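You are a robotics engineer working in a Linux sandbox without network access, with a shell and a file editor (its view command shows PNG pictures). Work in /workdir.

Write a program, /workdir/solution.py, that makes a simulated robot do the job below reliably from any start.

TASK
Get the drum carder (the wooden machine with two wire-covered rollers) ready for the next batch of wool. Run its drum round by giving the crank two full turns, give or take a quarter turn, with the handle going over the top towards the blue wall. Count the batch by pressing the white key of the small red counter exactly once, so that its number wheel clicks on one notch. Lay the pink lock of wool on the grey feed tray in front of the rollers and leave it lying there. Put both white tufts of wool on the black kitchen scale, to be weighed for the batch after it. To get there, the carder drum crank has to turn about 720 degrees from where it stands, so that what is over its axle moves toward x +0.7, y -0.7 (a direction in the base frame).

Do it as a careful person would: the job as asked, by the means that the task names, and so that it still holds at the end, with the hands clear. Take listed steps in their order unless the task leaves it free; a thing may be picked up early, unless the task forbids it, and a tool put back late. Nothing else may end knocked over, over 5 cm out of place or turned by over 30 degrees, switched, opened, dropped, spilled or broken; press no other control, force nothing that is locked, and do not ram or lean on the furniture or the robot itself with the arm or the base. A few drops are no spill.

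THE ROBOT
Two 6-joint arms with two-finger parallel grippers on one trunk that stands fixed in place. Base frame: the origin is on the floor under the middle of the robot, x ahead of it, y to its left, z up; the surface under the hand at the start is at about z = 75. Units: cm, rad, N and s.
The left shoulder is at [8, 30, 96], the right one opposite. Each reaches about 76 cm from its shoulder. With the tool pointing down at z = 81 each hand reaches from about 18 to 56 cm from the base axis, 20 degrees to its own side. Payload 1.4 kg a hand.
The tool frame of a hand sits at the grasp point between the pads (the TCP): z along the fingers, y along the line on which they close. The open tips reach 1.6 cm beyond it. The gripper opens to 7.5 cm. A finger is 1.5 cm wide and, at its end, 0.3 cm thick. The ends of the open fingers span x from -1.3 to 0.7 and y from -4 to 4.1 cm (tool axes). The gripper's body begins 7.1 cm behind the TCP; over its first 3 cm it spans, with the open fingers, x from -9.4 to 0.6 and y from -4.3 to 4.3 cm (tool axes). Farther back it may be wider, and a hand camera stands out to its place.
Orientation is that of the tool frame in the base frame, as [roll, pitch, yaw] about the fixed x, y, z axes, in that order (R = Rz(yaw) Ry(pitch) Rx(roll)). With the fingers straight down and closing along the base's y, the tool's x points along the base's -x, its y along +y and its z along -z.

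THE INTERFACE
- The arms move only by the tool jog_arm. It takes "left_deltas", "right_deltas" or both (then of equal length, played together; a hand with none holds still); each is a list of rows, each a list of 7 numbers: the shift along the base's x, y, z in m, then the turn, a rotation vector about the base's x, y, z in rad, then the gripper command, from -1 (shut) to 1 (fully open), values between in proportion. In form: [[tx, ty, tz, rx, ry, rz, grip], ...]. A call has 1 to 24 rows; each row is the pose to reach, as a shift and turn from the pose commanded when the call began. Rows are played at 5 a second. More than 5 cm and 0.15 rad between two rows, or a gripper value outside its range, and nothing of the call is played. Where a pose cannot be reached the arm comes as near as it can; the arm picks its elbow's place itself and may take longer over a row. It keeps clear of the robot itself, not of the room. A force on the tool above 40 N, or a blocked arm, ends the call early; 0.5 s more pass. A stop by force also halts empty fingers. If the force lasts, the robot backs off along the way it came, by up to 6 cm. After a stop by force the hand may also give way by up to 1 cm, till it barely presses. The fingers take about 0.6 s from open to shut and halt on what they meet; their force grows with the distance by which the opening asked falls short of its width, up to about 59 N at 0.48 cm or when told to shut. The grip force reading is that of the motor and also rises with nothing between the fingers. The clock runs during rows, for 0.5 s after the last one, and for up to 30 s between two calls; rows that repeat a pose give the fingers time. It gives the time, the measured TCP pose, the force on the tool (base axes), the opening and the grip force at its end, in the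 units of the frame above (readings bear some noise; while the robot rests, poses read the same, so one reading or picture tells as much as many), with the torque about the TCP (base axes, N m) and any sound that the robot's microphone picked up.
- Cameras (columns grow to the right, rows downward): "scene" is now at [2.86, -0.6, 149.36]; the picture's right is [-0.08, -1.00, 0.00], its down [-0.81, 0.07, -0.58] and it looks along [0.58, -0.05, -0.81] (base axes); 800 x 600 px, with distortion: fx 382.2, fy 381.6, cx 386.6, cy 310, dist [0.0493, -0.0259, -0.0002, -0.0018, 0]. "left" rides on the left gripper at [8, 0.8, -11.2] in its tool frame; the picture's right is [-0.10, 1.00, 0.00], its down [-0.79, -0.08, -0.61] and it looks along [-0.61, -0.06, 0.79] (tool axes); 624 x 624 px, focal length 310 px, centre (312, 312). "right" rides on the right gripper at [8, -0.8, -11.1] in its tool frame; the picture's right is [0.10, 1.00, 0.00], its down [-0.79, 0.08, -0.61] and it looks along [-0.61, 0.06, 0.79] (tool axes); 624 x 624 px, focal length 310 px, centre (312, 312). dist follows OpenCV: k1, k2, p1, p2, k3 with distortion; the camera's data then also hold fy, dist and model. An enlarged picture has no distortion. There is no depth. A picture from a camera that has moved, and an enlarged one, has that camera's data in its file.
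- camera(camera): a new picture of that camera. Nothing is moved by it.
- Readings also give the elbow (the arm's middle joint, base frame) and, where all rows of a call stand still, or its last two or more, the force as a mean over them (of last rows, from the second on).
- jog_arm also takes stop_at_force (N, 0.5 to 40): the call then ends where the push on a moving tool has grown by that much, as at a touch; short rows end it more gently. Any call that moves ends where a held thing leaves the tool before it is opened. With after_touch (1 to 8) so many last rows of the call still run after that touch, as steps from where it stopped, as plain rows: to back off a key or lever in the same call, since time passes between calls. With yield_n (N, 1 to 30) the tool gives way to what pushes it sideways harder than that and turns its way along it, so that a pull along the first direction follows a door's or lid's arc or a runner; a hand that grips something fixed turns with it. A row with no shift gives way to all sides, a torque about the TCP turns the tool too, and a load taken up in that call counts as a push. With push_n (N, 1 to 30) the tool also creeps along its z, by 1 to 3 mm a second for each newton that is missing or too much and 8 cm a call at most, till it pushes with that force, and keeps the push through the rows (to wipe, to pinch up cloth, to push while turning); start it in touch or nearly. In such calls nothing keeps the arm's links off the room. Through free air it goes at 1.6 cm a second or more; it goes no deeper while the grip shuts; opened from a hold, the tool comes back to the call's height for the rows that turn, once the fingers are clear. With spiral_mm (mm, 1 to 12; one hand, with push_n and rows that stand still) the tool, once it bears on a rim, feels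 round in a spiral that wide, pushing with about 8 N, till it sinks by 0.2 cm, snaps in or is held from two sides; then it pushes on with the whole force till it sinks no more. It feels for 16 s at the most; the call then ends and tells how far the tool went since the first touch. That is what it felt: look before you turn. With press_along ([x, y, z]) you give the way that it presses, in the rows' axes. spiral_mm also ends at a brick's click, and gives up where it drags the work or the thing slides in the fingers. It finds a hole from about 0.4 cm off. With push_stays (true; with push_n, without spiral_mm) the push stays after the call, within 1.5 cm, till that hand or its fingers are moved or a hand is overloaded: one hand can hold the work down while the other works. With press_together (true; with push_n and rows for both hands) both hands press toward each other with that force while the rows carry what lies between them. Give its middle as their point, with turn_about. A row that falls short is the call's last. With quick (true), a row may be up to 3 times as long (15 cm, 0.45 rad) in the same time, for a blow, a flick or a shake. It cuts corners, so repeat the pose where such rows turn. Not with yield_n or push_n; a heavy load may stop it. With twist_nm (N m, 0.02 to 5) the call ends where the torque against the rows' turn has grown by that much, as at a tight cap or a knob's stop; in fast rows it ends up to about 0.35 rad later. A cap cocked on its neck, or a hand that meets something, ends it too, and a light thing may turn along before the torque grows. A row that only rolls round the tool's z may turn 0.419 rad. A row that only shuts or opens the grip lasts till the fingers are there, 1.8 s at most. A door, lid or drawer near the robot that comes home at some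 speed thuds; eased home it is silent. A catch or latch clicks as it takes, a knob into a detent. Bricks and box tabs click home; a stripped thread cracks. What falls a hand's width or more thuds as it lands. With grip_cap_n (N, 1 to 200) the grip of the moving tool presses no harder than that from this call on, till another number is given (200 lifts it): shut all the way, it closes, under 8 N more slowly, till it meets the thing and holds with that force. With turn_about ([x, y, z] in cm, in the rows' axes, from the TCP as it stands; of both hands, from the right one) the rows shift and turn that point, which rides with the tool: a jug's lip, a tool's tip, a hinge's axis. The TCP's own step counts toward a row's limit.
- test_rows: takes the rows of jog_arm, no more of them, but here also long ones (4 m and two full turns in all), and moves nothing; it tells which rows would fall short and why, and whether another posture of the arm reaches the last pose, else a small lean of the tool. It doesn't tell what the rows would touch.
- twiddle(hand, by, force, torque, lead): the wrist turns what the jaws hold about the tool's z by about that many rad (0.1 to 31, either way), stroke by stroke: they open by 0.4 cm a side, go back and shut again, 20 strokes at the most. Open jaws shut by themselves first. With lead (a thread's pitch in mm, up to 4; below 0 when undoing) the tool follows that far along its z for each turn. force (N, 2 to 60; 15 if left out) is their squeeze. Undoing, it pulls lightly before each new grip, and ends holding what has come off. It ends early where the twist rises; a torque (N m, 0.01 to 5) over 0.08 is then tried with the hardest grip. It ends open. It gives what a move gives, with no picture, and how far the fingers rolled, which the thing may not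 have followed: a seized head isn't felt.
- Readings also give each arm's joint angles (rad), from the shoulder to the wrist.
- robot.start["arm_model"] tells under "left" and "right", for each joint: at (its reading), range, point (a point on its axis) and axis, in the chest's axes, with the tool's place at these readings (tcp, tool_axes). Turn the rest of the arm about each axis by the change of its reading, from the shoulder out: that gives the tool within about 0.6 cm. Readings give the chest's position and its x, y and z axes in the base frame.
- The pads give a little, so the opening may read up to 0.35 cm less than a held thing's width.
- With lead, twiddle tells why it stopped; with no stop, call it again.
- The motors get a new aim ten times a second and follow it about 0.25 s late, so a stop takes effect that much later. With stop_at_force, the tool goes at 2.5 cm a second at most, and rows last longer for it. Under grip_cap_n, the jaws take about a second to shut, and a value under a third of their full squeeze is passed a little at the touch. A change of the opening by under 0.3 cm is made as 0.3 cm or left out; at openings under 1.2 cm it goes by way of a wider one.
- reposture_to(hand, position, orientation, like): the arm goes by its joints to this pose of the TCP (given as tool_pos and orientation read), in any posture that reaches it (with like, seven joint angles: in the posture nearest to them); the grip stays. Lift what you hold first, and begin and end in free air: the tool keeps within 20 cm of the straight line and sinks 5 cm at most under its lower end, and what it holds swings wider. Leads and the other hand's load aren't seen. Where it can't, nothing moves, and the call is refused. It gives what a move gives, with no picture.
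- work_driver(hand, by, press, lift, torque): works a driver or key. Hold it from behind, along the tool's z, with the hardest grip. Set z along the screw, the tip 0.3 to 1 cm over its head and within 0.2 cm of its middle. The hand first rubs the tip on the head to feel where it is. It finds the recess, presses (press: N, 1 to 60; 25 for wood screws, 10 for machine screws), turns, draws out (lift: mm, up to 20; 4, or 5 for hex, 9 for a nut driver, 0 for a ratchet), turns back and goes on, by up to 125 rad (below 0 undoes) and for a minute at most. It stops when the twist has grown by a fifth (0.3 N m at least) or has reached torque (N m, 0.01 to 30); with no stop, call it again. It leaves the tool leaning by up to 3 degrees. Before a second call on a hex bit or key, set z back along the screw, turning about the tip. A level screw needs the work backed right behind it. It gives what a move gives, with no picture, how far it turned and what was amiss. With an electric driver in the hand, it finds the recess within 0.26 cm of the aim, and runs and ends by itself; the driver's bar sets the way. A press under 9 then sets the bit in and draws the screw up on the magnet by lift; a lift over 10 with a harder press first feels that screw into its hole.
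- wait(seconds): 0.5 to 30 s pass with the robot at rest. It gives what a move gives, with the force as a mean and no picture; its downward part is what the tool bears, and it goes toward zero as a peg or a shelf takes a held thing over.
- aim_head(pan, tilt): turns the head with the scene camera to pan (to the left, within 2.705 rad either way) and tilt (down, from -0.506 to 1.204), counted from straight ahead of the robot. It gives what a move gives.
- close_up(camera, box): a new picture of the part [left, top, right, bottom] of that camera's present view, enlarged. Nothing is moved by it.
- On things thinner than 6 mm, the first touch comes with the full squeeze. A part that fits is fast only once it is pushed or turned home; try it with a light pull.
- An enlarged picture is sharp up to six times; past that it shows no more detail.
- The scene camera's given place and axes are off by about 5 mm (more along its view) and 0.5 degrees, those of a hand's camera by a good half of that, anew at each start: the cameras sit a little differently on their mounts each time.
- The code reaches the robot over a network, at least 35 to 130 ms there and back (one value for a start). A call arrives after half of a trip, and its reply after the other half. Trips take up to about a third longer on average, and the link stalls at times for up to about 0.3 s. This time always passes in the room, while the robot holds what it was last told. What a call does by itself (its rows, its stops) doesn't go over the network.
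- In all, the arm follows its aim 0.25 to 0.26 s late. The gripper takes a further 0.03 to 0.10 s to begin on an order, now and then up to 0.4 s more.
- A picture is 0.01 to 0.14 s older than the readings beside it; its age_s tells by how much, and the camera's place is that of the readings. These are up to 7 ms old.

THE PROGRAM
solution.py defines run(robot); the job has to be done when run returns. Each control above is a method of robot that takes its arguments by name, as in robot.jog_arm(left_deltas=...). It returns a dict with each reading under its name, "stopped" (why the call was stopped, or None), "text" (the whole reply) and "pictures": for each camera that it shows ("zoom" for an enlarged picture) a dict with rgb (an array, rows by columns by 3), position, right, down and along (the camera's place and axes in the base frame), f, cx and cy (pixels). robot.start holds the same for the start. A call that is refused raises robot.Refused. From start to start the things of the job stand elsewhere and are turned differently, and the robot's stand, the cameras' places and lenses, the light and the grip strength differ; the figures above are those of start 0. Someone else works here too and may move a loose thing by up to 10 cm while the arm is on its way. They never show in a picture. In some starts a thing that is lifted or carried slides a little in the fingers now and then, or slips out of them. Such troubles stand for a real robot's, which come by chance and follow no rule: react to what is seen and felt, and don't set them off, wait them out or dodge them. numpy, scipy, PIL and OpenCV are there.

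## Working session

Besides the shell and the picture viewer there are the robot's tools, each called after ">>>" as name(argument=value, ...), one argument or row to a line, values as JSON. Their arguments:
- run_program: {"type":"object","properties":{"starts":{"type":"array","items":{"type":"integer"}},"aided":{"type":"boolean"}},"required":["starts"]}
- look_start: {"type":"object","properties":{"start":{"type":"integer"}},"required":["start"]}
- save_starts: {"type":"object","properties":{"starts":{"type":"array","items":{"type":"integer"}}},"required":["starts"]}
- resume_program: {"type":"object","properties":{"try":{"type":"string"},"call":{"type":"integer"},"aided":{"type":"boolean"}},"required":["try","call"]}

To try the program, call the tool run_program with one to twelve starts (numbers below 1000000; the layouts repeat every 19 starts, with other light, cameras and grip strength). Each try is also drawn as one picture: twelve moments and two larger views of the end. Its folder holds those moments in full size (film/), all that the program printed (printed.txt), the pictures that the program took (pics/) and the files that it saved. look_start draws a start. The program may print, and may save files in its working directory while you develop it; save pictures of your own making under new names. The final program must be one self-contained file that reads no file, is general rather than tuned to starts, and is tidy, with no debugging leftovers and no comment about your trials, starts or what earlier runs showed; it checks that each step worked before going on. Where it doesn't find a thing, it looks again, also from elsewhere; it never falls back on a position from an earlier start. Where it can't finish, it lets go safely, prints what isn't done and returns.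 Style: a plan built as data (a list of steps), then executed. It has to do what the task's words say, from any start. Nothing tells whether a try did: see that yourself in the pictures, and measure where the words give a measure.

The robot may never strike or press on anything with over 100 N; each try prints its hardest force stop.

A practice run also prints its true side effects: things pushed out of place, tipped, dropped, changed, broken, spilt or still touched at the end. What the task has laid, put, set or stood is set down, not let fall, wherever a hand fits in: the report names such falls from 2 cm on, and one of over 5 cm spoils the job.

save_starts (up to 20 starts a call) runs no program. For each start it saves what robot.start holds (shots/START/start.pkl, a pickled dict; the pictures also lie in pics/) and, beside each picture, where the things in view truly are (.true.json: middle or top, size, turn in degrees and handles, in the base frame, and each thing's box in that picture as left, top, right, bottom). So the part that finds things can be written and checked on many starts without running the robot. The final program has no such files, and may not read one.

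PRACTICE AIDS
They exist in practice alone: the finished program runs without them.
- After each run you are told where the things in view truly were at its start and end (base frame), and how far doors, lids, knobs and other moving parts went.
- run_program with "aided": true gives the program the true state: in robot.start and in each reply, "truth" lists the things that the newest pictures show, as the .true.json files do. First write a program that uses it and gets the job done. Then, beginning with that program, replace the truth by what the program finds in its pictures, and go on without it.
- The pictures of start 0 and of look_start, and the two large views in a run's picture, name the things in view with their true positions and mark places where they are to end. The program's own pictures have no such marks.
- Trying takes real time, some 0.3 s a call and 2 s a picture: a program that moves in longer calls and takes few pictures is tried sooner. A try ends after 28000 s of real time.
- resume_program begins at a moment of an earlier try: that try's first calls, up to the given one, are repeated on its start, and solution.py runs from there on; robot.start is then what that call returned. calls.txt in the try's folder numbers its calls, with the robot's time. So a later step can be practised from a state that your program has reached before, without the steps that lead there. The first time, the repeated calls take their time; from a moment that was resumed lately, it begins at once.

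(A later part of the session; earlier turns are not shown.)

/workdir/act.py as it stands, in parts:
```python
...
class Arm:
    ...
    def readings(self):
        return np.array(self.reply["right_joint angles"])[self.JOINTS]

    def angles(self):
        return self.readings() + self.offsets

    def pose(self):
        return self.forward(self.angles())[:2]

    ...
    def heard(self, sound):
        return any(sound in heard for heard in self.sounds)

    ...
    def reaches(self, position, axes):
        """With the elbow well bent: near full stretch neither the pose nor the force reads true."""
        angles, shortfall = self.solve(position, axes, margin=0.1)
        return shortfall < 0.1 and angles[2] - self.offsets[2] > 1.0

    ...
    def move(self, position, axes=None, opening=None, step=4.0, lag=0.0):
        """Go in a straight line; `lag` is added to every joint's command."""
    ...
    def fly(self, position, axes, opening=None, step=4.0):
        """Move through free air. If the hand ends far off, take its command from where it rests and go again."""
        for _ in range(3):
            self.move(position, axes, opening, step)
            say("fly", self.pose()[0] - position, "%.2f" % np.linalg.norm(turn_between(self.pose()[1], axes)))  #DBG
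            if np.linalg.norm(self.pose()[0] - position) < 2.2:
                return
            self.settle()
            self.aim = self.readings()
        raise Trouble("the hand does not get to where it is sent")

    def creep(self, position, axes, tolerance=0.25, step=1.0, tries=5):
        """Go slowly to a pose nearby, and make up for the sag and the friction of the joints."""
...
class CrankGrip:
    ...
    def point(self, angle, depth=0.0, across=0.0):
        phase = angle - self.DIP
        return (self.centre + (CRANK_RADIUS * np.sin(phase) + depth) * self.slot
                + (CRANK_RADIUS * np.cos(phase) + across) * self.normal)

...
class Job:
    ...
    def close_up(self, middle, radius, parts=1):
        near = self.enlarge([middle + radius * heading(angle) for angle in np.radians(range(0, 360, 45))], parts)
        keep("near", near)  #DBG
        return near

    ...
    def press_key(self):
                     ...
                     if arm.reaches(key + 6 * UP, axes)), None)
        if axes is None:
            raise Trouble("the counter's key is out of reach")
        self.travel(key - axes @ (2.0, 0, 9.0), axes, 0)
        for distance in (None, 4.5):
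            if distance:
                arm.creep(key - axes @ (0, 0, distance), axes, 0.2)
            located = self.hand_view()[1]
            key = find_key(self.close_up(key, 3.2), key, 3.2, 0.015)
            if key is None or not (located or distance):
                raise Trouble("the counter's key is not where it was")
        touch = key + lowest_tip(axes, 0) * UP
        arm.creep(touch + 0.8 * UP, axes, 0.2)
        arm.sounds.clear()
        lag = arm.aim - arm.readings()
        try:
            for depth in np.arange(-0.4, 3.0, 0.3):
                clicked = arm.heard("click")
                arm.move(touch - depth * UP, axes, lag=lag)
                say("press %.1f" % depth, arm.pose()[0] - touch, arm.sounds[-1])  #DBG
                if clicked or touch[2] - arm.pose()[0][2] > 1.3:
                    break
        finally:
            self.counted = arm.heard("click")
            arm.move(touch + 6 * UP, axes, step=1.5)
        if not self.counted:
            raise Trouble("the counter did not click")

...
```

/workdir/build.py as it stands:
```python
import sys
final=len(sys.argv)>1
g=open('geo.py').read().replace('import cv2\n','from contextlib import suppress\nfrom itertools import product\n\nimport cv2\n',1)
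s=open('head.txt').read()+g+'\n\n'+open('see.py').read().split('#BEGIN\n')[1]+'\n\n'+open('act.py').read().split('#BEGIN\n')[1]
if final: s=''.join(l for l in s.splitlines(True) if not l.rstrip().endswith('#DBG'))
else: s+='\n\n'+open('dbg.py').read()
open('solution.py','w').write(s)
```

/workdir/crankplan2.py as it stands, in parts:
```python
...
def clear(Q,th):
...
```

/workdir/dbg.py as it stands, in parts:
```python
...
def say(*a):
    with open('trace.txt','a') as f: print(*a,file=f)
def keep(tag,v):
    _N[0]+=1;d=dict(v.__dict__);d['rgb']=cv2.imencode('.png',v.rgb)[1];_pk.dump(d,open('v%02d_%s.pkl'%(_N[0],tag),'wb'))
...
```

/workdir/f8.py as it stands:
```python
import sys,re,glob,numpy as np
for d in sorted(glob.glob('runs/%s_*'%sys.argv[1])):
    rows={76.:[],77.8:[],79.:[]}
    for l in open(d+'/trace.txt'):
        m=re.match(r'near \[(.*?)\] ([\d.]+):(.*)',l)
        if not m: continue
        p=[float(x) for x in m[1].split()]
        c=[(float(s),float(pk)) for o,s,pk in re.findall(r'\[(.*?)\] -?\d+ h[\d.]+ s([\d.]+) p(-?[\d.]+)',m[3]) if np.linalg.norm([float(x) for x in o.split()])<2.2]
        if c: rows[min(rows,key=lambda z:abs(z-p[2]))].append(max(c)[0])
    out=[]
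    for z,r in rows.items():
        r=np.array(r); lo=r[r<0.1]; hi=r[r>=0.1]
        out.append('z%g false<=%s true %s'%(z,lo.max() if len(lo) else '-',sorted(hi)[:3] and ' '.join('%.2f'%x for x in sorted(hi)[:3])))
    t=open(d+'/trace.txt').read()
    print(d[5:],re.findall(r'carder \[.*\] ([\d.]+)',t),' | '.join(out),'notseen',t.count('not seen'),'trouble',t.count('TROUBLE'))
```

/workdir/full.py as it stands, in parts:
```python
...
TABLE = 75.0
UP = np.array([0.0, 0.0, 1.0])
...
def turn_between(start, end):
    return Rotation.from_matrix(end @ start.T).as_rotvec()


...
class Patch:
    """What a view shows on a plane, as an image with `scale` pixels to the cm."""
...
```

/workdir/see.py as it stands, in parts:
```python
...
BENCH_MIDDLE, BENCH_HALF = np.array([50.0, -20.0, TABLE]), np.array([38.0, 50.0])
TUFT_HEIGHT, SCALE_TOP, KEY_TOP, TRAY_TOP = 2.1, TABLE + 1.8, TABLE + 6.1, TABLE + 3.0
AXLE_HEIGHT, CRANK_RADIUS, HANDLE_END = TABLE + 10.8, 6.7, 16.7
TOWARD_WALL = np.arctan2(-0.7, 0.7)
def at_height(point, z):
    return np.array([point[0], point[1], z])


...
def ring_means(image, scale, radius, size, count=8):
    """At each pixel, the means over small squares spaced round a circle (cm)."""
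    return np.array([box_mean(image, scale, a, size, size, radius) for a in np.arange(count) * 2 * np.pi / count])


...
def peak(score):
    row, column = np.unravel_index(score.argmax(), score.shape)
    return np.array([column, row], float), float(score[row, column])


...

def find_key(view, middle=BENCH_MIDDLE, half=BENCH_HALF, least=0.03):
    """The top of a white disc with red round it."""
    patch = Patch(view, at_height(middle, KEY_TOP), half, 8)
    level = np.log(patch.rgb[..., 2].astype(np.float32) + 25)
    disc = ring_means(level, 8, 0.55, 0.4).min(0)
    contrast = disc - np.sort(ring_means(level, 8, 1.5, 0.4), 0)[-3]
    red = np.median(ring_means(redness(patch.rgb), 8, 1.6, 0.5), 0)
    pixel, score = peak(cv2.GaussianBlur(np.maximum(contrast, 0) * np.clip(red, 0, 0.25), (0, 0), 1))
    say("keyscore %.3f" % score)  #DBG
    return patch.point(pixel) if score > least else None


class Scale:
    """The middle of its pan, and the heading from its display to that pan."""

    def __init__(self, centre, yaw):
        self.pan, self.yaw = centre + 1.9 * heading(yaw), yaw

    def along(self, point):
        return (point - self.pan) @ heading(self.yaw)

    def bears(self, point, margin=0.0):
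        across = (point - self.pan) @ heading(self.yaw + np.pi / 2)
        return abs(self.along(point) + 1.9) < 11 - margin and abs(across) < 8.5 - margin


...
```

```bash
cd /workdir; python - <<'E'
def sub(f,a,b):
    s=open(f).read(); assert s.count(a)==1,(f,a,s.count(a)); open(f,'w').write(s.replace(a,b))
sub('see.py','''def find_key(view, middle=BENCH_MIDDLE, half=BENCH_HALF, least=0.03):
    """The top of a white disc with red round it."""
    patch = Patch(view, at_height(middle, KEY_TOP), half, 8)
''','''def find_key(view, least=0.03):
    """The top of a white disc with red round it."""
    patch = Patch(view, at_height(BENCH_MIDDLE, KEY_TOP), BENCH_HALF, 8)
''')
sub('see.py','''class Scale:
''','''def centre_key(view, near, within=3.0, least=0.73):
    """The key's middle in a close-up, from its rim: glare can whiten the counter, but leaves it redder than the key."""
    patch = Patch(view, near, within + 1.2, 20)
    red, green, _ = np.moveaxis(patch.rgb.astype(np.float32), -1, 0)
    outside, inside = (ring_means((red - green) / (red + 20), 20, KEY_RADIUS + by, 0.15, 16) for by in (0.17, -0.17))
    score = cv2.GaussianBlur(np.tanh((outside - inside) / 0.06).mean(0), (0, 0), 1.5)
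    pixel, score = peak(score * (np.linalg.norm(patch.points - near, axis=2) < within))
    say("rim %.2f" % score, patch.point(pixel) - near)  #DBG
    return patch.point(pixel) if score > least else None


class Scale:
''')
sub('see.py','''AXLE_HEIGHT, CRANK_RADIUS, HANDLE_END = TABLE + 10.8, 6.7, 16.7''','''AXLE_HEIGHT, CRANK_RADIUS, HANDLE_END, KEY_RADIUS = TABLE + 10.8, 6.7, 16.7, 0.88''')
sub('act.py','''            key = find_key(self.close_up(key, 3.2), key, 3.2, 0.015)''','''            key = centre_key(self.close_up(key, 3.8), key)''')
sub('act.py','''        arm.creep(touch + 0.8 * UP, axes, 0.2)
        arm.sounds.clear()
        lag = arm.aim - arm.readings()
        try:
            for depth in np.arange(-0.4, 3.0, 0.3):
                clicked = arm.heard("click")
                arm.move(touch - depth * UP, axes, lag=lag)
                say("press %.1f" % depth, arm.pose()[0] - touch, arm.sounds[-1])  #DBG
                if clicked or touch[2] - arm.pose()[0][2] > 1.3:
                    break
''','''        arm.creep(touch + 1.7 * UP, axes, 0.2)
        arm.sounds.clear()
        aim, lag = touch.copy(), arm.aim - arm.readings()
        try:
            for depth in np.arange(-1.3, 3.0, 0.3):
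                clicked = arm.heard("click")
                arm.move(aim - depth * UP, axes, lag=lag)
                miss = arm.pose()[0] - touch
                say("press %.1f" % depth, miss, arm.sounds[-1])  #DBG
                if clicked or miss[2] < -1.3:
                    break
                if miss[2] > 0.3:
                    aim[:2] -= 0.6 * miss[:2]
''')
sub('act.py','''        """Move through free air. If the hand ends far off, take its command from where it rests and go again."""
        for _ in range(3):
            self.move(position, axes, opening, step)
            say("fly", self.pose()[0] - position, "%.2f" % np.linalg.norm(turn_between(self.pose()[1], axes)))  #DBG
            if np.linalg.norm(self.pose()[0] - position) < 2.2:
                return
''','''        """Move through free air. If the hand stalls with no force on it or ends far off, rest and go again."""
        for _ in range(3):
            try:
                self.move(position, axes, opening, step)
                say("fly", self.pose()[0] - position, "%.2f" % np.linalg.norm(turn_between(self.pose()[1], axes)))  #DBG
                if np.linalg.norm(self.pose()[0] - position) < 2.2:
                    return
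            except Trouble as trouble:
                if "blocked" not in str(trouble) or np.linalg.norm(self.reply["right_contact_force"]) > 8:
                    raise
''')
E
python build.py; python -c "import solution"
```

```text
(no output)
```

>>> run_program(
  starts=[8111,7097,60,61,62,64],
)

```text
start 8111: the program ran to its end; ended at 339 s after 242 calls; force stops 0; side effects: none; picture: runs/036_start8111/film.png
truly, at the start (base frame, cm): carder drum crank middle [79.5, -20.2, 85.8], turned to 0.0 degrees (shut 0.0, open 360.0); counter key middle [29.8, -15.4, 80.7], slid to -0.0 (shut 0.0, open 0.5); lock of wool middle [34.3, 10.4, 76.0], turned 48.0 degrees; feed tray of the carder top [63.8, -4.4, 78.0], turned -135.0 degrees; lock of wool middle [40.3, 6.4, 76.0], turned -135.0 degrees; kitchen scale pan top [45.1, -33.8, 76.8], turned -135.0 degrees; wisp of wool middle [36.6, -7.7, 76.1], turned 24.0 degrees; number wheel middle [31.1, -13.6, 77.7], turned to -0.0 degrees (shut 0.0, open 360.0); row counter middle [31.1, -14.1, 77.5], turned -135.0 degrees; kitchen scale tare button middle [33.9, -30.3, 76.9], slid to -0.0 (shut 0.0, open 0.2); sponge middle [29.0, -2.1, 76.6]; kitchen scale middle [43.8, -32.5, 75.9], turned -135.0 degrees; sanding block middle [48.8, 17.7, 76.5], turned -45.0 degrees; index card middle [23.7, -42.1, 75.0], turned -135.0 degrees; wire drum brush middle [47.0, 3.2, 76.1], turned -135.0 degrees; ink pad middle [34.6, -51.6, 75.8], turned -135.0 degrees
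truly, at the end (base frame, cm): carder drum crank middle [79.5, -20.2, 85.8], turned to 714.7 degrees (shut 0.0, open 360.0); counter key middle [29.8, -15.4, 80.7], slid to -0.0 (shut 0.0, open 0.5); lock of wool middle [63.3, -5.5, 79.0], turned 46.0 degrees; feed tray of the carder top [63.8, -4.4, 78.0], turned -135.0 degrees; lock of wool middle [42.1, -31.5, 77.8], turned -135.0 degrees; kitchen scale pan top [45.1, -33.8, 76.8], turned -135.0 degrees; wisp of wool middle [47.2, -35.6, 77.9], turned 43.0 degrees; cone of yarn middle [21.6, -56.2, 80.9], turned -135.0 degrees; index card middle [23.7, -42.1, 75.0], turned -135.0 degrees; ink pad middle [34.6, -51.6, 75.8], turned -135.0 degrees; rubber stamp middle [30.4, -64.3, 78.9], turned -135.0 degrees; kitchen scale tare button middle [33.9, -30.3, 76.9], slid to -0.0 (shut 0.0, open 0.2); measuring jug middle [45.3, -62.2, 82.2], turned -115.0 degrees; weaving comb middle [19.1, -67.2, 75.5], turned -135.0 degrees; kitchen scale middle [43.8, -32.5, 75.9], turned -135.0 degrees; sanding block middle [48.8, 17.7, 76.5], turned -45.0 degrees
truly, parts that move: carder drum crank turns from 0 (shut) to 360 (open) degrees: 0 at the start, 0 to 714.7 on the way, 714.7 at the end; counter key slides from 0 (shut) to 5 (open) mm: -0 at the start, -0 to 4.5 on the way, -0 at the end; number wheel turns from 0 (shut) to 360 (open) degrees: -0 at the start, -0 to 35.7 on the way, 35.7 at the end; kitchen scale tare button slides from 0 (shut) to 2 (open) mm: -0 at the start, -0 to -0 on the way, -0 at the end; mister trigger turns from 0 (shut) to 20 (open) degrees: -0 at the start, -0 to -0 on the way, -0 at the end; carder feed roller turns from 0 (shut) to 360 (open) degrees: 0 at the start, 0 to 142.9 on the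 way, 142.9 at the end; top notions cabinet drawer slides from 0 (shut) to 315 (open) mm: 0 at the start, 0 to 0 on the way, 0 at the end; second notions cabinet drawer slides from 0 (shut) to 315 (open) mm: 0 at the start, 0 to 0 on the way, 0 at the end
All steps are done.

start 7097: the program ran to its end; ended at 349 s after 240 calls; force stops 0; side effects: none; picture: runs/036_start7097/film.png
truly, at the start (base frame, cm): carder drum crank middle [79.5, -20.2, 85.8], turned to 0.0 degrees (shut 0.0, open 360.0); counter key middle [29.8, -15.4, 80.7], slid to -0.0 (shut 0.0, open 0.5); lock of wool middle [36.4, 10.3, 76.0], turned -135.0 degrees; feed tray of the carder top [63.8, -4.4, 78.0], turned -135.0 degrees; lock of wool middle [39.4, 5.3, 76.0], turned -122.0 degrees; kitchen scale pan top [45.1, -33.8, 76.8], turned -135.0 degrees; wisp of wool middle [40.1, -11.7, 76.1], turned -71.0 degrees; kitchen scale tare button middle [33.9, -30.3, 76.9], slid to -0.0 (shut 0.0, open 0.2); number wheel middle [31.1, -13.6, 77.7], turned to -0.0 degrees (shut 0.0, open 360.0); row counter middle [31.1, -14.1, 77.5], turned -135.0 degrees; kitchen scale middle [43.8, -32.5, 75.9], turned -135.0 degrees; index card middle [23.7, -42.1, 75.0], turned -135.0 degrees; sanding block middle [48.8, 17.7, 76.5], turned -45.0 degrees; sponge middle [29.0, -2.1, 76.6]; ink pad middle [34.6, -51.6, 75.8], turned -135.0 degrees; cone of yarn middle [21.6, -56.2, 80.9], turned -135.0 degrees
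truly, at the end (base frame, cm): carder drum crank middle [79.5, -20.2, 85.8], turned to 713.7 degrees (shut 0.0, open 360.0); counter key middle [29.8, -15.4, 80.7], slid to -0.0 (shut 0.0, open 0.5); lock of wool middle [63.6, -4.9, 79.0], turned -141.0 degrees; feed tray of the carder top [63.8, -4.4, 78.0], turned -135.0 degrees; lock of wool middle [42.3, -31.1, 77.8], turned -136.0 degrees; kitchen scale pan top [45.1, -33.8, 76.8], turned -135.0 degrees; wisp of wool middle [46.8, -35.6, 77.9], turned -138.0 degrees; cone of yarn middle [21.6, -56.2, 80.9], turned -135.0 degrees; index card middle [23.7, -42.1, 75.0], turned -135.0 degrees; ink pad middle [34.6, -51.6, 75.8], turned -135.0 degrees; rubber stamp middle [30.4, -64.3, 78.9], turned -135.0 degrees; measuring jug middle [45.3, -62.2, 82.2], turned -115.0 degrees; kitchen scale tare button middle [33.9, -30.3, 76.9], slid to -0.0 (shut 0.0, open 0.2); weaving comb middle [19.1, -67.2, 75.5], turned -135.0 degrees; kitchen scale middle [43.8, -32.5, 75.9], turned -135.0 degrees; water beaker middle [36.8, -73.5, 79.7], turned -135.0 degrees
truly, parts that move: carder drum crank turns from 0 (shut) to 360 (open) degrees: 0 at the start, -0.1 to 713.9 on the way, 713.7 at the end; counter key slides from 0 (shut) to 5 (open) mm: -0 at the start, -0 to 5 on the way, -0 at the end; kitchen scale tare button slides from 0 (shut) to 2 (open) mm: -0 at the start, -0 to -0 on the way, -0 at the end; number wheel turns from 0 (shut) to 360 (open) degrees: -0 at the start, -0 to 35.7 on the way, 35.7 at the end; mister trigger turns from 0 (shut) to 20 (open) degrees: -0 at the start, -0 to -0 on the way, -0 at the end; carder feed roller turns from 0 (shut) to 360 (open) degrees: 0 at the start, 0 to 142.8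 on the way, 142.7 at the end; top notions cabinet drawer slides from 0 (shut) to 315 (open) mm: 0 at the start, 0 to 0 on the way, 0 at the end; second notions cabinet drawer slides from 0 (shut) to 315 (open) mm: 0 at the start, 0 to 0 on the way, 0 at the end
All steps are done.

start 60: the program ran to its end; ended at 350 s after 244 calls; force stops 0; side effects: none; picture: runs/036_start60/film.png
truly, at the start (base frame, cm): carder drum crank middle [79.5, -20.2, 85.8], turned to 0.0 degrees (shut 0.0, open 360.0); counter key middle [29.8, -15.4, 80.7], slid to -0.0 (shut 0.0, open 0.5); lock of wool middle [36.6, 11.0, 76.0], turned 35.0 degrees; feed tray of the carder top [63.8, -4.4, 78.0], turned -135.0 degrees; lock of wool middle [43.3, 7.8, 76.0], turned -137.0 degrees; kitchen scale pan top [45.1, -33.8, 76.8], turned -135.0 degrees; wisp of wool middle [39.3, -9.1, 76.1], turned 42.0 degrees; kitchen scale tare button middle [33.9, -30.3, 76.9], slid to -0.0 (shut 0.0, open 0.2); number wheel middle [31.1, -13.6, 77.7], turned to -0.0 degrees (shut 0.0, open 360.0); row counter middle [31.1, -14.1, 77.5], turned -135.0 degrees; index card middle [23.7, -42.1, 75.0], turned -135.0 degrees; kitchen scale middle [43.8, -32.5, 75.9], turned -135.0 degrees; sanding block middle [48.8, 17.7, 76.5], turned -45.0 degrees; ink pad middle [34.6, -51.6, 75.8], turned -135.0 degrees; cone of yarn middle [21.6, -56.2, 80.9], turned -135.0 degrees; sponge middle [29.0, -2.1, 76.6]
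truly, at the end (base frame, cm): carder drum crank middle [79.5, -20.2, 85.8], turned to 715.0 degrees (shut 0.0, open 360.0); counter key middle [29.8, -15.4, 80.7], slid to -0.0 (shut 0.0, open 0.5); lock of wool middle [63.0, -5.6, 79.0], turned 44.0 degrees; feed tray of the carder top [63.8, -4.4, 78.0], turned -135.0 degrees; lock of wool middle [42.4, -31.3, 77.8], turned -136.0 degrees; kitchen scale pan top [45.1, -33.8, 76.8], turned -135.0 degrees; wisp of wool middle [46.0, -36.7, 77.9], turned 46.0 degrees; cone of yarn middle [21.6, -56.2, 80.9], turned -135.0 degrees; index card middle [23.7, -42.1, 75.0], turned -135.0 degrees; ink pad middle [34.6, -51.6, 75.8], turned -135.0 degrees; rubber stamp middle [30.4, -64.3, 78.9], turned -135.0 degrees; kitchen scale tare button middle [33.9, -30.3, 76.9], slid to -0.0 (shut 0.0, open 0.2); measuring jug middle [45.3, -62.2, 82.2], turned -115.0 degrees; weaving comb middle [19.1, -67.2, 75.5], turned -135.0 degrees; kitchen scale middle [43.8, -32.5, 75.9], turned -135.0 degrees; water beaker middle [36.8, -73.5, 79.7], turned -135.0 degrees
truly, parts that move: carder drum crank turns from 0 (shut) to 360 (open) degrees: 0 at the start, 0 to 715.7 on the way, 715 at the end; counter key slides from 0 (shut) to 5 (open) mm: -0 at the start, -0 to 5 on the way, -0 at the end; kitchen scale tare button slides from 0 (shut) to 2 (open) mm: -0 at the start, -0 to -0 on the way, -0 at the end; number wheel turns from 0 (shut) to 360 (open) degrees: -0 at the start, -0 to 35.8 on the way, 35.8 at the end; mister trigger turns from 0 (shut) to 20 (open) degrees: -0 at the start, -0 to -0 on the way, -0 at the end; carder feed roller turns from 0 (shut) to 360 (open) degrees: 0 at the start, 0 to 143.1 on the way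, 143 at the end; top notions cabinet drawer slides from 0 (shut) to 315 (open) mm: 0 at the start, 0 to 0 on the way, 0 at the end; second notions cabinet drawer slides from 0 (shut) to 315 (open) mm: 0 at the start, 0 to 0 on the way, 0 at the end
All steps are done.

start 61: the program ran to its end; ended at 478 s after 319 calls; force stops 2, the hardest at 40 N; side effects: none; picture: runs/036_start61/film.png
truly, at the start (base frame, cm): carder drum crank middle [79.5, -20.2, 85.8], turned to 0.0 degrees (shut 0.0, open 360.0); counter key middle [29.8, -15.4, 80.7], slid to -0.0 (shut 0.0, open 0.5); lock of wool middle [36.4, 10.3, 76.0], turned -135.0 degrees; feed tray of the carder top [63.8, -4.4, 78.0], turned -135.0 degrees; lock of wool middle [40.5, 4.3, 76.0], turned 49.0 degrees; kitchen scale pan top [45.1, -33.8, 76.8], turned -135.0 degrees; wisp of wool middle [38.0, -9.1, 76.1], turned -47.0 degrees; kitchen scale tare button middle [33.9, -30.3, 76.9], slid to -0.0 (shut 0.0, open 0.2); number wheel middle [31.1, -13.6, 77.7], turned to -0.0 degrees (shut 0.0, open 360.0); row counter middle [31.1, -14.1, 77.5], turned -135.0 degrees; kitchen scale middle [43.8, -32.5, 75.9], turned -135.0 degrees; index card middle [23.7, -42.1, 75.0], turned -135.0 degrees; sanding block middle [48.8, 17.7, 76.5], turned -45.0 degrees; ink pad middle [34.6, -51.6, 75.8], turned -135.0 degrees; sponge middle [29.0, -2.1, 76.6]; cone of yarn middle [21.6, -56.2, 80.9], turned -135.0 degrees
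truly, at the end (base frame, cm): carder drum crank middle [79.5, -20.2, 85.8], turned to 701.4 degrees (shut 0.0, open 360.0); counter key middle [29.8, -15.4, 80.7], slid to -0.0 (shut 0.0, open 0.5); lock of wool middle [63.4, -4.8, 79.0], turned -134.0 degrees; feed tray of the carder top [63.8, -4.4, 78.0], turned -135.0 degrees; lock of wool middle [41.5, -32.0, 77.8], turned 48.0 degrees; kitchen scale pan top [45.1, -33.8, 76.8], turned -135.0 degrees; wisp of wool middle [47.2, -35.3, 77.9], turned 43.0 degrees; cone of yarn middle [21.6, -56.2, 80.9], turned -135.0 degrees; index card middle [23.7, -42.1, 75.0], turned -135.0 degrees; ink pad middle [34.6, -51.6, 75.8], turned -135.0 degrees; kitchen scale tare button middle [33.9, -30.3, 76.9], slid to -0.0 (shut 0.0, open 0.2); rubber stamp middle [30.4, -64.3, 78.9], turned -135.0 degrees; measuring jug middle [45.3, -62.2, 82.2], turned -115.0 degrees; weaving comb middle [19.1, -67.2, 75.5], turned -135.0 degrees; kitchen scale middle [43.8, -32.5, 75.9], turned -135.0 degrees; sanding block middle [48.8, 17.7, 76.5], turned -45.0 degrees
truly, parts that move: carder drum crank turns from 0 (shut) to 360 (open) degrees: 0 at the start, 0 to 703.5 on the way, 701.4 at the end; counter key slides from 0 (shut) to 5 (open) mm: -0 at the start, -0 to 5 on the way, -0 at the end; kitchen scale tare button slides from 0 (shut) to 2 (open) mm: -0 at the start, -0 to -0 on the way, -0 at the end; number wheel turns from 0 (shut) to 360 (open) degrees: -0 at the start, -0 to 35.7 on the way, 35.7 at the end; winder crank turns from 0 (shut) to 360 (open) degrees: 0 at the start, 0 to 0 on the way, 0 at the end; mister trigger turns from 0 (shut) to 20 (open) degrees: -0 at the start, -0 to -0 on the way, -0 at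 the end; carder feed roller turns from 0 (shut) to 360 (open) degrees: 0 at the start, 0 to 140.7 on the way, 140.3 at the end; top notions cabinet drawer slides from 0 (shut) to 315 (open) mm: 0 at the start, 0 to 0 on the way, 0 at the end
turn the crank two full turns: stopped in row 4 (right hand): the arm was blocked (hand on something outside); the commanded pose is now the measured one
put the second white tuft on the scale: stopped in row 2 (right hand): the force on the tool passed its limit at 40 N (the readings are from after the stop); the commanded pose is now the measured one
put the second white tuft on the scale: the wool is not where it was
All steps are done.

start 62: the program ran to its end; ended at 355 s after 254 calls; force stops 0; side effects: none; picture: runs/036_start62/film.png
truly, at the start (base frame, cm): carder drum crank middle [79.5, -20.2, 85.8], turned to 0.0 degrees (shut 0.0, open 360.0); counter key middle [29.8, -15.4, 80.7], slid to -0.0 (shut 0.0, open 0.5); lock of wool middle [35.1, 10.7, 76.0], turned -123.0 degrees; feed tray of the carder top [63.8, -4.4, 78.0], turned -135.0 degrees; lock of wool middle [40.3, 6.4, 76.0], turned -135.0 degrees; kitchen scale pan top [45.1, -33.8, 76.8], turned -135.0 degrees; wisp of wool middle [39.0, -9.7, 76.1], turned 84.0 degrees; kitchen scale tare button middle [33.9, -30.3, 76.9], slid to -0.0 (shut 0.0, open 0.2); number wheel middle [31.1, -13.6, 77.7], turned to -0.0 degrees (shut 0.0, open 360.0); row counter middle [31.1, -14.1, 77.5], turned -135.0 degrees; index card middle [23.7, -42.1, 75.0], turned -135.0 degrees; kitchen scale middle [43.8, -32.5, 75.9], turned -135.0 degrees; sanding block middle [48.8, 17.7, 76.5], turned -45.0 degrees; ink pad middle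 [34.6, -51.6, 75.8], turned -135.0 degrees; cone of yarn middle [21.6, -56.2, 80.9], turned -135.0 degrees; sponge middle [29.0, -2.1, 76.6]
truly, at the end (base frame, cm): carder drum crank middle [79.5, -20.2, 85.8], turned to 716.2 degrees (shut 0.0, open 360.0); counter key middle [29.8, -15.4, 80.7], slid to -0.0 (shut 0.0, open 0.5); lock of wool middle [63.4, -5.9, 79.0], turned -134.0 degrees; feed tray of the carder top [63.8, -4.4, 78.0], turned -135.0 degrees; lock of wool middle [42.5, -31.5, 77.8], turned -135.0 degrees; kitchen scale pan top [45.1, -33.8, 76.8], turned -135.0 degrees; wisp of wool middle [46.8, -36.3, 77.9], turned 45.0 degrees; cone of yarn middle [21.6, -56.2, 80.9], turned -135.0 degrees; index card middle [23.7, -42.1, 75.0], turned -135.0 degrees; ink pad middle [34.6, -51.6, 75.8], turned -135.0 degrees; rubber stamp middle [30.4, -64.3, 78.9], turned -135.0 degrees; kitchen scale tare button middle [33.9, -30.3, 76.9], slid to -0.0 (shut 0.0, open 0.2); measuring jug middle [45.3, -62.2, 82.2], turned -115.0 degrees; weaving comb middle [19.1, -67.2, 75.5], turned -135.0 degrees; kitchen scale middle [43.8, -32.5, 75.9], turned -135.0 degrees; sanding block middle [48.8, 17.7, 76.5], turned -45.0 degrees
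truly, parts that move: carder drum crank turns from 0 (shut) to 360 (open) degrees: 0 at the start, 0 to 717.3 on the way, 716.2 at the end; counter key slides from 0 (shut) to 5 (open) mm: -0 at the start, -0 to 5 on the way, -0 at the end; kitchen scale tare button slides from 0 (shut) to 2 (open) mm: -0 at the start, -0 to -0 on the way, -0 at the end; number wheel turns from 0 (shut) to 360 (open) degrees: -0 at the start, -0 to 35.7 on the way, 35.7 at the end; mister trigger turns from 0 (shut) to 20 (open) degrees: -0 at the start, -0 to -0 on the way, -0 at the end; carder feed roller turns from 0 (shut) to 360 (open) degrees: 0 at the start, 0 to 143.5 on the way, 143.2 at the end; top notions cabinet drawer slides from 0 (shut) to 315 (open) mm: 0 at the start, 0 to 0 on the way, 0 at the end; second notions cabinet drawer slides from 0 (shut) to 315 (open) mm: 0 at the start, 0 to 0 on the way, 0 at the end
All steps are done.

start 64: the program ran to its end; ended at 439 s after 294 calls; force stops 0; side effects: none; picture: runs/036_start64/film.png
truly, at the start (base frame, cm): carder drum crank middle [79.5, -27.3, 85.8], turned to 0.0 degrees (shut 0.0, open 360.0); counter key middle [29.8, -22.5, 80.7], slid to -0.0 (shut 0.0, open 0.5); lock of wool middle [37.5, 4.9, 76.0], turned -150.0 degrees; feed tray of the carder top [63.8, -11.5, 78.0], turned -135.0 degrees; lock of wool middle [40.3, -0.7, 76.0], turned -135.0 degrees; kitchen scale pan top [45.1, -40.9, 76.8], turned -135.0 degrees; wisp of wool middle [39.6, -14.7, 76.1], turned 116.0 degrees; kitchen scale tare button middle [33.9, -37.4, 76.9], slid to -0.0 (shut 0.0, open 0.2); index card middle [23.7, -49.1, 75.0], turned -135.0 degrees; kitchen scale middle [43.8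, -39.6, 75.9], turned -135.0 degrees; row counter middle [31.1, -21.2, 77.5], turned -135.0 degrees; number wheel middle [31.1, -20.6, 77.7], turned to -0.0 degrees (shut 0.0, open 360.0); ink pad middle [34.6, -58.7, 75.8], turned -135.0 degrees; cone of yarn middle [21.6, -63.3, 80.9], turned -135.0 degrees; sanding block middle [48.8, 10.6, 76.5], turned -45.0 degrees; sponge middle [29.0, -9.2, 76.6]
truly, at the end (base frame, cm): carder drum crank middle [79.5, -27.3, 85.8], turned to 715.4 degrees (shut 0.0, open 360.0); counter key middle [29.8, -22.5, 80.7], slid to -0.0 (shut 0.0, open 0.5); lock of wool middle [63.3, -12.5, 79.0], turned -141.0 degrees; feed tray of the carder top [63.8, -11.5, 78.0], turned -135.0 degrees; lock of wool middle [42.2, -38.0, 77.8], turned -135.0 degrees; kitchen scale pan top [45.1, -40.9, 76.8], turned -135.0 degrees; wisp of wool middle [46.7, -42.8, 77.9], turned 46.0 degrees; index card middle [23.7, -49.1, 75.0], turned -135.0 degrees; cone of yarn middle [21.6, -63.3, 80.9], turned -135.0 degrees; kitchen scale tare button middle [33.9, -37.4, 76.9], slid to -0.0 (shut 0.0, open 0.2); ink pad middle [34.6, -58.7, 75.8], turned -135.0 degrees; kitchen scale middle [43.8, -39.6, 75.9], turned -135.0 degrees; rubber stamp middle [30.4, -71.4, 78.9], turned -135.0 degrees; measuring jug middle [45.3, -69.3, 82.2], turned -115.0 degrees; weaving comb middle [19.1, -74.2, 75.5], turned -135.0 degrees; row counter middle [31.1, -21.2, 77.5], turned -135.0 degrees
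truly, parts that move: carder drum crank turns from 0 (shut) to 360 (open) degrees: 0 at the start, -0.1 to 715.7 on the way, 715.4 at the end; counter key slides from 0 (shut) to 5 (open) mm: -0 at the start, -0 to 5 on the way, -0 at the end; kitchen scale tare button slides from 0 (shut) to 2 (open) mm: -0 at the start, -0 to -0 on the way, -0 at the end; number wheel turns from 0 (shut) to 360 (open) degrees: -0 at the start, -0 to 35.7 on the way, 35.7 at the end; mister trigger turns from 0 (shut) to 20 (open) degrees: -0 at the start, -0 to -0 on the way, -0 at the end; carder feed roller turns from 0 (shut) to 360 (open) degrees: 0 at the start, 0 to 143.1 on the way, 143.1 at the end; top notions cabinet drawer slides from 0 (shut) to 315 (open) mm: 0 at the start, 0 to 0 on the way, 0 at the end; second notions cabinet drawer slides from 0 (shut) to 315 (open) mm: 0 at the start, 0 to 0 on the way, 0 at the end
lay the pink lock on the feed tray: the wool is not where it was
put the first white tuft on the scale: the wool is not where it was
All steps are done.
```

```bash
cd /workdir; grep -h "click\|^rim" runs/036_*/trace.txt | cut -c1-60 | tr '\n' ';'; echo; grep -B12 -A9 "^STOP" runs/036_start61/trace.txt | cut -c1-210; echo ----; grep -B3 -A1 TROUBLE runs/036_start64/trace.txt | cut -c1-200; python f8.py 036
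```

```text
rim 1.00 [ 0.1 -0.   0. ];rim 0.99 [-0.1 -0.   0. ];press 0.8 [-0.   0.  -0.4] click;rim 1.00 [ 0.1 -0.   0. ];rim 0.99 [-0. -0.  0.];press 0.8 [-0.  -0.  -0.5] click;rim 0.99 [ 0. -0.  0.];rim 0.99 [ 0. -0.  0.];press 1.1 [-0.1 -0.1 -0.6] click;rim 1.00 [ 0.1 -0.   0. ];rim 0.99 [-0.1  0.   0. ];press 0.5 [-0.  -0.  -0.2] click;rim 0.99 [ 0. -0.  0.];rim 0.98 [-0. -0.  0.];press 0.5 [-0.  -0.  -0.2] click;rim 0.97 [0. 0. 0.];rim 0.97 [-0.1 -0.   0. ];press 0.8 [ 0.   0.  -0.6] click;
183>181  H d0.2 n-0.7 w-0.2 f3.1 g2.00
199>197  H d-0.1 n-1.1 w-0.3 f3.2 g2.00
215>213  H d-0.5 n-1.2 w-0.4 f3.3 g2.00
231>227  H d-1.1 n-1.4 w-0.4 f3.6 g2.00
creep [-0.1  0.1 -0.5] 111.0
245>237  H d-0.7 n-1.3 w-0.2 f4.1 g2.06
255>232  C d-1.5 n0.2 w-0.1 f5.6 g2.70
creep [-0.   0.2  0. ] 112.0
250>245  H d-0.6 n-0.3 w-0.4 f4.4 g2.00
263>266  C d0.2 n0.3 w-0.4 f5.4 g2.64
284>301  C d-0.2 n0.3 w-0.6 f4.4 g2.61
319>324  C d-0.5 n0.3 w-0.5 f4.1 g2.61
STOP stopped in row 7 (right hand): the arm was blocked (hand on something outside); the comman [ 66.6 -26.6  90.5] [-0.7, 0.3, -0.9]
342>339  H d-0.2 n-0.2 w-0.3 f1.7 g2.00
357>355  H d0.1 n-0.1 w-0.2 f1.9 g2.00
373>373  H d0.4 n-0.2 w-0.0 f1.9 g2.00
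391>392  H d0.7 n-0.3 w0.1 f1.8 g2.00
410>412  H d0.9 n-0.4 w0.2 f1.7 g1.97
430>433  H d1.1 n-0.3 w0.3 f1.5 g1.94
creep [0.1 0.1 0.1] 89.0
451>445  C d0.4 n-0.3 w0.1 f2.5 g2.55
463>453  C d0.4 n-0.3 w0.0 f3.1 g2.55
--
487>498  C d1.3 n-0.3 w0.7 f2.6 g2.55
creep [ 0.2 -0.3 -0.1] 89.0
516>518  C d1.3 n-0.3 w0.3 f2.4 g2.52
creep [-0.  -0.1  0.2] 94.0
536>536  H d0.2 n-0.6 w-0.3 f4.4 g2.00
554>554  H d-0.1 n-1.1 w-0.3 f4.4 g2.00
572>570  H d-0.5 n-1.3 w-0.4 f4.5 g2.03
588>586  H d-1.1 n-1.2 w-0.5 f4.6 g2.00
creep [-0.   0.  -0.3] 111.0
604>598  H d-0.7 n-1.1 w-0.1 f5.0 g2.06
616>592  C d-1.6 n0.2 w-0.0 f5.5 g2.70
creep [-0.2  0.1 -0.2] 113.0
STOP stopped in row 4 (right hand): the arm was blocked (hand on something outside); the comman [ 64.7 -25.1  82.2] [0.1, 0.4, -0.7]
610>605  H d-0.6 n-0.3 w-0.1 f5.3 g2.00
TROUBLE turn the crank two full turns stopped in row 4 (right hand): the arm was blocked (hand on something outside); the commanded pose is now the measured one 
fly [ 0.2 -0.2 -0.3] 0.01
calib [ 0.4 -0.7  1. ] [ 0.  4. -9. 11.  1. -5.]
handlescore 0.53
handle -107.0 [ 0. -0.  0.]
fly [ 0.  -0.1  0.6] 0.02
calib [ 0.1  0.4 -0. ] [  1.   5. -10.  12.   1.  -5.]
handlescore 0.53
--
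near [41.3  5.8 76. ] 0.55: [0.3 0.3] 0 h0.72 s0.72 p0.00
near [ 48.5 -33.7  77.8] 0.45: [-0.2 -0.2] 0 h0.46 s0.46 p0.00
near [64.2 -3.4 79. ] 0.31: [-0.2 -0.2] 5 h0.28 s0.28 p0.26
tufts [41.7  6.2 76. ] 54 p0.00 s0.72 [ 48.3 -33.9  77.8] 42 p0.00 s0.46 [64.  -3.5 79. ] 54 p0.26 s0.28
keyscore 0.138
near [41.3  5.8 76. ] 0.55: [0.3 0.3] 0 h0.72 s0.72 p0.00
near [ 48.5 -33.7  77.8] 0.45: [-0.2 -0.2] 0 h0.46 s0.46 p0.00
near [64.2 -3.4 79. ] 0.31: [-0.2 -0.2] 5 h0.28 s0.28 p0.26
tufts [41.7  6.2 76. ] 54 p0.00 s0.72 [ 48.3 -33.9  77.8] 42 p0.00 s0.46 [64.  -3.5 79. ] 54 p0.26 s0.28
pose the wool [41.6  6.1 77. ] [ 0.1  0.1 -1. ] crowd 0.0
fly [0.7 0.3 0.7] 0.09
fly [1.9 1.6 1.9] 0.14
STOP stopped in row 2 (right hand): the force on the tool passed its limit at 40 N (the reading [41.8  6.  82.4] [7.5, 7.0, 0.6]
TROUBLE put the second white tuft on the scale stopped in row 2 (right hand): the force on the tool passed its limit at 40 N (the readings are from after the stop); the commanded pose is now the measured one 
fly [0.4 0.4 0.6] 0.10
fly [ 0.2 -0.3  0.7] 0.03
keyscore 0.137
near [41.3  5.8 76. ] 0.54: [0.3 0.3] 0 h0.72 s0.72 p0.00
near [ 48.5 -33.7  77.8] 0.45: [-0.2 -0.2] 0 h0.46 s0.46 p0.00
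near [64.2 -3.4 79. ] 0.31: [-0.2 -0.2] 5 h0.28 s0.28 p0.26
tufts [41.7  6.2 76. ] 54 p0.00 s0.72 [ 48.3 -33.9  77.8] 42 p0.00 s0.46 [64.  -3.5 79. ] 54 p0.26 s0.28
pose the wool [41.6  6.1 77. ] [ 0.1  0.1 -1. ] crowd 0.0
----
creep [ 0.1 -0.1 -0.1] 97.0
calib [ 0.1 -0.1 -0. ] [ 1. -1.  1. -1.  3.  1.]
near [38.2  5.5 76. ] 0.42: [-1.7 -0.2] 18 h0.30 s0.30 p0.25 [ 2.6 -0.7] 84 h0.25 s0.25 p0.25
TROUBLE lay the pink lock on the feed tray the wool is not where it was 
fly [ 0.3  0.2 -0.2] 0.01
--
creep [-0.  -0.1  0.1] 104.0
calib [-0.1  0.   0. ] [ 1. -1.  1. -1.  3.  1.]
near [ 39.8 -14.5  76. ] 0.55:
TROUBLE put the first white tuft on the scale the wool is not where it was 
fly [-0.2  0.  -0.7] 0.02
036_start60 ['0.85'] z76 false<=- true 0.32 0.39 0.46 | z77.8 false<=- true 0.53 0.53 0.65 | z79 false<=- true 0.28 0.28 0.28 notseen 0 trouble 0
036_start61 ['0.80'] z76 false<=- true 0.13 0.30 0.46 | z77.8 false<=- true 0.46 0.46 0.46 | z79 false<=- true 0.28 0.28 0.28 notseen 0 trouble 3
036_start62 ['0.78'] z76 false<=- true 0.30 0.31 0.35 | z77.8 false<=- true 0.42 0.42 0.53 | z79 false<=- true 0.31 0.31 0.31 notseen 0 trouble 0
036_start64 ['0.83'] z76 false<=0.01 true 0.27 0.30 0.42 | z77.8 false<=- true 0.42 0.42 0.55 | z79 false<=- true 0.26 0.28 0.28 notseen 0 trouble 2
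036_start7097 ['0.91'] z76 false<=- true 0.27 0.55 0.58 | z77.8 false<=- true 0.61 0.61 0.67 | z79 false<=- true 0.14 0.14 0.15 notseen 0 trouble 0
036_start8111 ['0.79'] z76 false<=- true 0.20 0.25 0.40 | z77.8 false<=- true 0.51 0.51 0.65 | z79 false<=- true 0.32 0.32 0.32 notseen 0 trouble 0
```

```bash
cd /workdir; grep -n "REACH\|^calib\|^fly\|^STOP\|^pose\|^creep.*\.0$\|^shut\|^down" runs/036_start61/trace.txt | awk -F: '$1>135' | cut -c1-150 | head -75
```

```text
137:pose the wool [38.6 -7.5 77. ] [ 0.1 -0.1 -1. ] crowd 0.3
138:fly [-0.1  0.2  0.5] 0.01
139:fly [-0.   0.3  0.7] 0.01
140:calib [-1.9 -1.  -1.8] [  0.   8. -11.  10.   1.  -5.]
142:pose the wool [38.4 -7.2 77. ] [ 0.1 -0.1 -1. ] crowd 0.2
143:creep [-0.1 -0.  -0.1] 107.0
144:calib [ 0.3 -0.4  0.6] [ -0.   8. -12.  11.   2.  -5.]
146:creep [-0.1  0.  -0.1] 109.0
147:shut 2.12 [-0.1  0.  -0.2] 
148:pose the place for the wool [ 48.4 -34.8  78.6] [ 0.1  0.1 -1. ] crowd 0.0
150:fly [-0.1 -0.4 -0.3] 0.02
151:fly [-0.   0.2  0.5] 0.01
152:calib [0.1 2.5 0.1] [  3.   7. -11.  10.   1.  -2.]
153:creep [ 0.  -0.1 -0.1] 92.0
154:creep [-0.1 -0.1  0.2] 93.0
155:down 2.12 [0.0, 0.4, 1.1] 
156:fly [-0.   0.2 -0.3] 0.01
157:fly [ 0.4 -0.2  0.2] 0.01
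168:pose the wool [41.6  6.1 77. ] [ 0.1  0.1 -1. ] crowd 0.0
169:fly [0.7 0.3 0.7] 0.09
170:fly [1.9 1.6 1.9] 0.14
171:STOP stopped in row 2 (right hand): the force on the tool passed its limit at 40 N (the reading [41.8  6.  82.4] [7.5, 7.0, 0.6]
173:fly [0.4 0.4 0.6] 0.10
174:fly [ 0.2 -0.3  0.7] 0.03
180:pose the wool [41.6  6.1 77. ] [ 0.1  0.1 -1. ] crowd 0.0
181:fly [ 0.3 -0.2  0.9] 0.06
182:fly [0.4 0.2 0.9] 0.05
183:calib [ 1.5 -4.2 -3.2] [ -1.  12. -15.  15.   2.  -7.]
186:fly [ 0.5  0.2 -0.8] 0.06
187:fly [ 0.8 -0.1 -0.3] 0.05
193:pose the wool [41.6  6.1 77. ] [ 0.1  0.1 -1. ] crowd 0.0
194:fly [0.8 0.2 0.2] 0.08
195:fly [ 0.7  0.1 -0.5] 0.04
196:calib [1.6 1.4 3. ] [ -1.  13. -22.  15.   1.  -7.]
198:pose the wool [41.9  6.7 77. ] [ 0.1  0.1 -1. ] crowd 0.0
199:creep [0.1 0.1 0.2] 63.0
200:calib [-0.6 -0.8  0.4] [ -1.  11. -19.  15.   2.  -7.]
202:creep [-0.1 -0.1 -0.1] 64.0
203:shut 2.09 [-0.1 -0.2 -0.5] 
204:pose the place for the wool [ 43.5 -30.2  78.6] [ 0.1  0.1 -1. ] crowd 0.0
206:fly [ 0.4  0.2 -1.2] 0.02
207:fly [ 0.7  0.2 -1. ] 0.03
208:calib [-3.   2.7 -1.4] [ 3.  7. -9.  8.  1. -3.]
209:creep [-0.1  0.   0. ] 111.0
210:creep [-0.2 -0.1 -0.2] 114.0
211:down 2.09 [0.6, 0.3, 0.3] 
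212:fly [ 0.3  0.3 -0.9] 0.02
213:fly [ 0.7  0.3 -0.5] 0.03
229:fly [ 0.7  0.2 -0.4] 0.04
```

```bash
cd /workdir; cat > f16.py <<'E'
import sys,glob,re,numpy as np
for d in sorted(sum([glob.glob('runs/%s_*'%r) for r in sys.argv[1:]],[])):
    off=0;el=0;out=[];lean=0;pos=''
    for l in open(d+'/trace.txt'):
        if l.startswith('calib'): off=float(re.findall(r'\[(.*?)\]',l)[1].split()[2])
        if l.startswith('creep'): el=float(l.split()[-1])
        if l.startswith('pose'):
            a=re.findall(r'\[(.*?)\]',l); z=[float(x) for x in a[1].split()]; lean=np.degrees(np.arcsin(min(1,np.hypot(z[0],z[1])))); pos='%.0f,%.0f'%tuple(float(x) for x in a[0].split()[:2])
        if l.startswith(('shut','down')): out.append('%s(%s) r%d t%d L%d'%(l[0],pos,el,el+off,lean))
    print(d[5:],' '.join(out))
E
python f16.py 031 036
```

```text
031_start47 s(36,10) r93 t90 L30 d(63,-5) r69 t62 L39 s(40,-10) r96 t92 L5 d(47,-36) r91 t86 L8 s(43,9) r64 t58 L21 d(42,-32) r119 t116 L16
031_start48 s(37,11) r89 t88 L30 d(64,-5) r63 t60 L39 s(40,-11) r99 t98 L5 s(40,-11) r101 t100 L5 d(48,-36) r86 t85 L8 s(40,6) r61 t59 L12 d(43,-31) r107 t106 L8
031_start49 s(41,12) r75 t73 L30 d(63,-6) r65 t61 L46 s(38,-8) r97 t95 L8 d(48,-36) r86 t84 L8 s(43,6) r69 t66 L21 d(43,-32) r115 t113 L16
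031_start50 s(34,-2) r122 t123 L30 d(61,-17) r69 t64 L34 s(39,-20) r113 t111 L5 d(45,-47) r97 t91 L8 s(40,-3) r76 t75 L8 d(40,-43) r109 t105 L8
031_start51 s(36,11) r92 t90 L30 d(63,-5) r66 t61 L39 s(39,-7) r99 t95 L5 d(48,-35) r86 t84 L8 s(40,14) r66 t62 L25 d(42,-31) r121 t120 L25
031_start52 s(37,10) r91 t90 L30 d(63,-5) r65 t61 L39 s(38,-8) r101 t98 L5 d(48,-36) r88 t85 L8 s(40,6) r69 t66 L16 d(43,-31) r113 t110 L16
036_start60 s(37,12) r87 t85 L30 d(63,-5) r67 t62 L39 s(40,-8) r92 t89 L8 d(47,-36) r90 t86 L8 s(43,8) r65 t60 L21 d(42,-31) r118 t115 L16
036_start61 s(37,11) r98 t88 L30 d(64,-4) r77 t56 L39 s(38,-7) r109 t97 L8 d(48,-35) r93 t82 L8 s(42,7) r64 t45 L8 d(44,-30) r114 t105 L8
036_start62 s(35,11) r92 t90 L30 d(63,-6) r68 t63 L39 s(39,-9) r98 t96 L5 d(47,-36) r89 t86 L8 s(41,6) r69 t65 L16 d(43,-32) r113 t110 L16
036_start64 s(38,5) r100 t101 L26 d(64,-13) r63 t65 L39 s(40,-15) r106 t107 L5 d(48,-43) r78 t79 L8 s(40,-1) r69 t69 L8 d(43,-38) r99 t100 L8
036_start7097 s(35,10) r91 t94 L30 d(62,-5) r62 t67 L39 s(39,-11) r101 t103 L5 d(46,-36) r87 t90 L8 s(38,6) r62 t66 L12 d(42,-31) r107 t109 L8
036_start8111 s(34,11) r98 t94 L30 d(63,-6) r69 t57 L39 s(36,-8) r105 t99 L5 d(47,-36) r94 t88 L8 s(40,6) r63 t56 L8 d(42,-32) r113 t107 L8
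```

```bash
cd /workdir; python - <<'E'
def sub(f,a,b):
    s=open(f).read(); assert s.count(a)==1,(f,a,s.count(a)); open(f,'w').write(s.replace(a,b))
sub('act.py','return shortfall < 0.1 and angles[2] - self.offsets[2] > 1.0','return shortfall < 0.1 and min(angles[2], angles[2] - self.offsets[2]) > 1.0')
E
python build.py final; python -c "import solution"; awk 'length>120{print FNR": "length}' solution.py; grep -c "say(\|keep(\|DBG\|truth" solution.py; cp solution.py tmp/final_037.py; md5sum solution.py
```

```text
0
663fcdaa3d3e5f203feb51d731af80a8  solution.py
```

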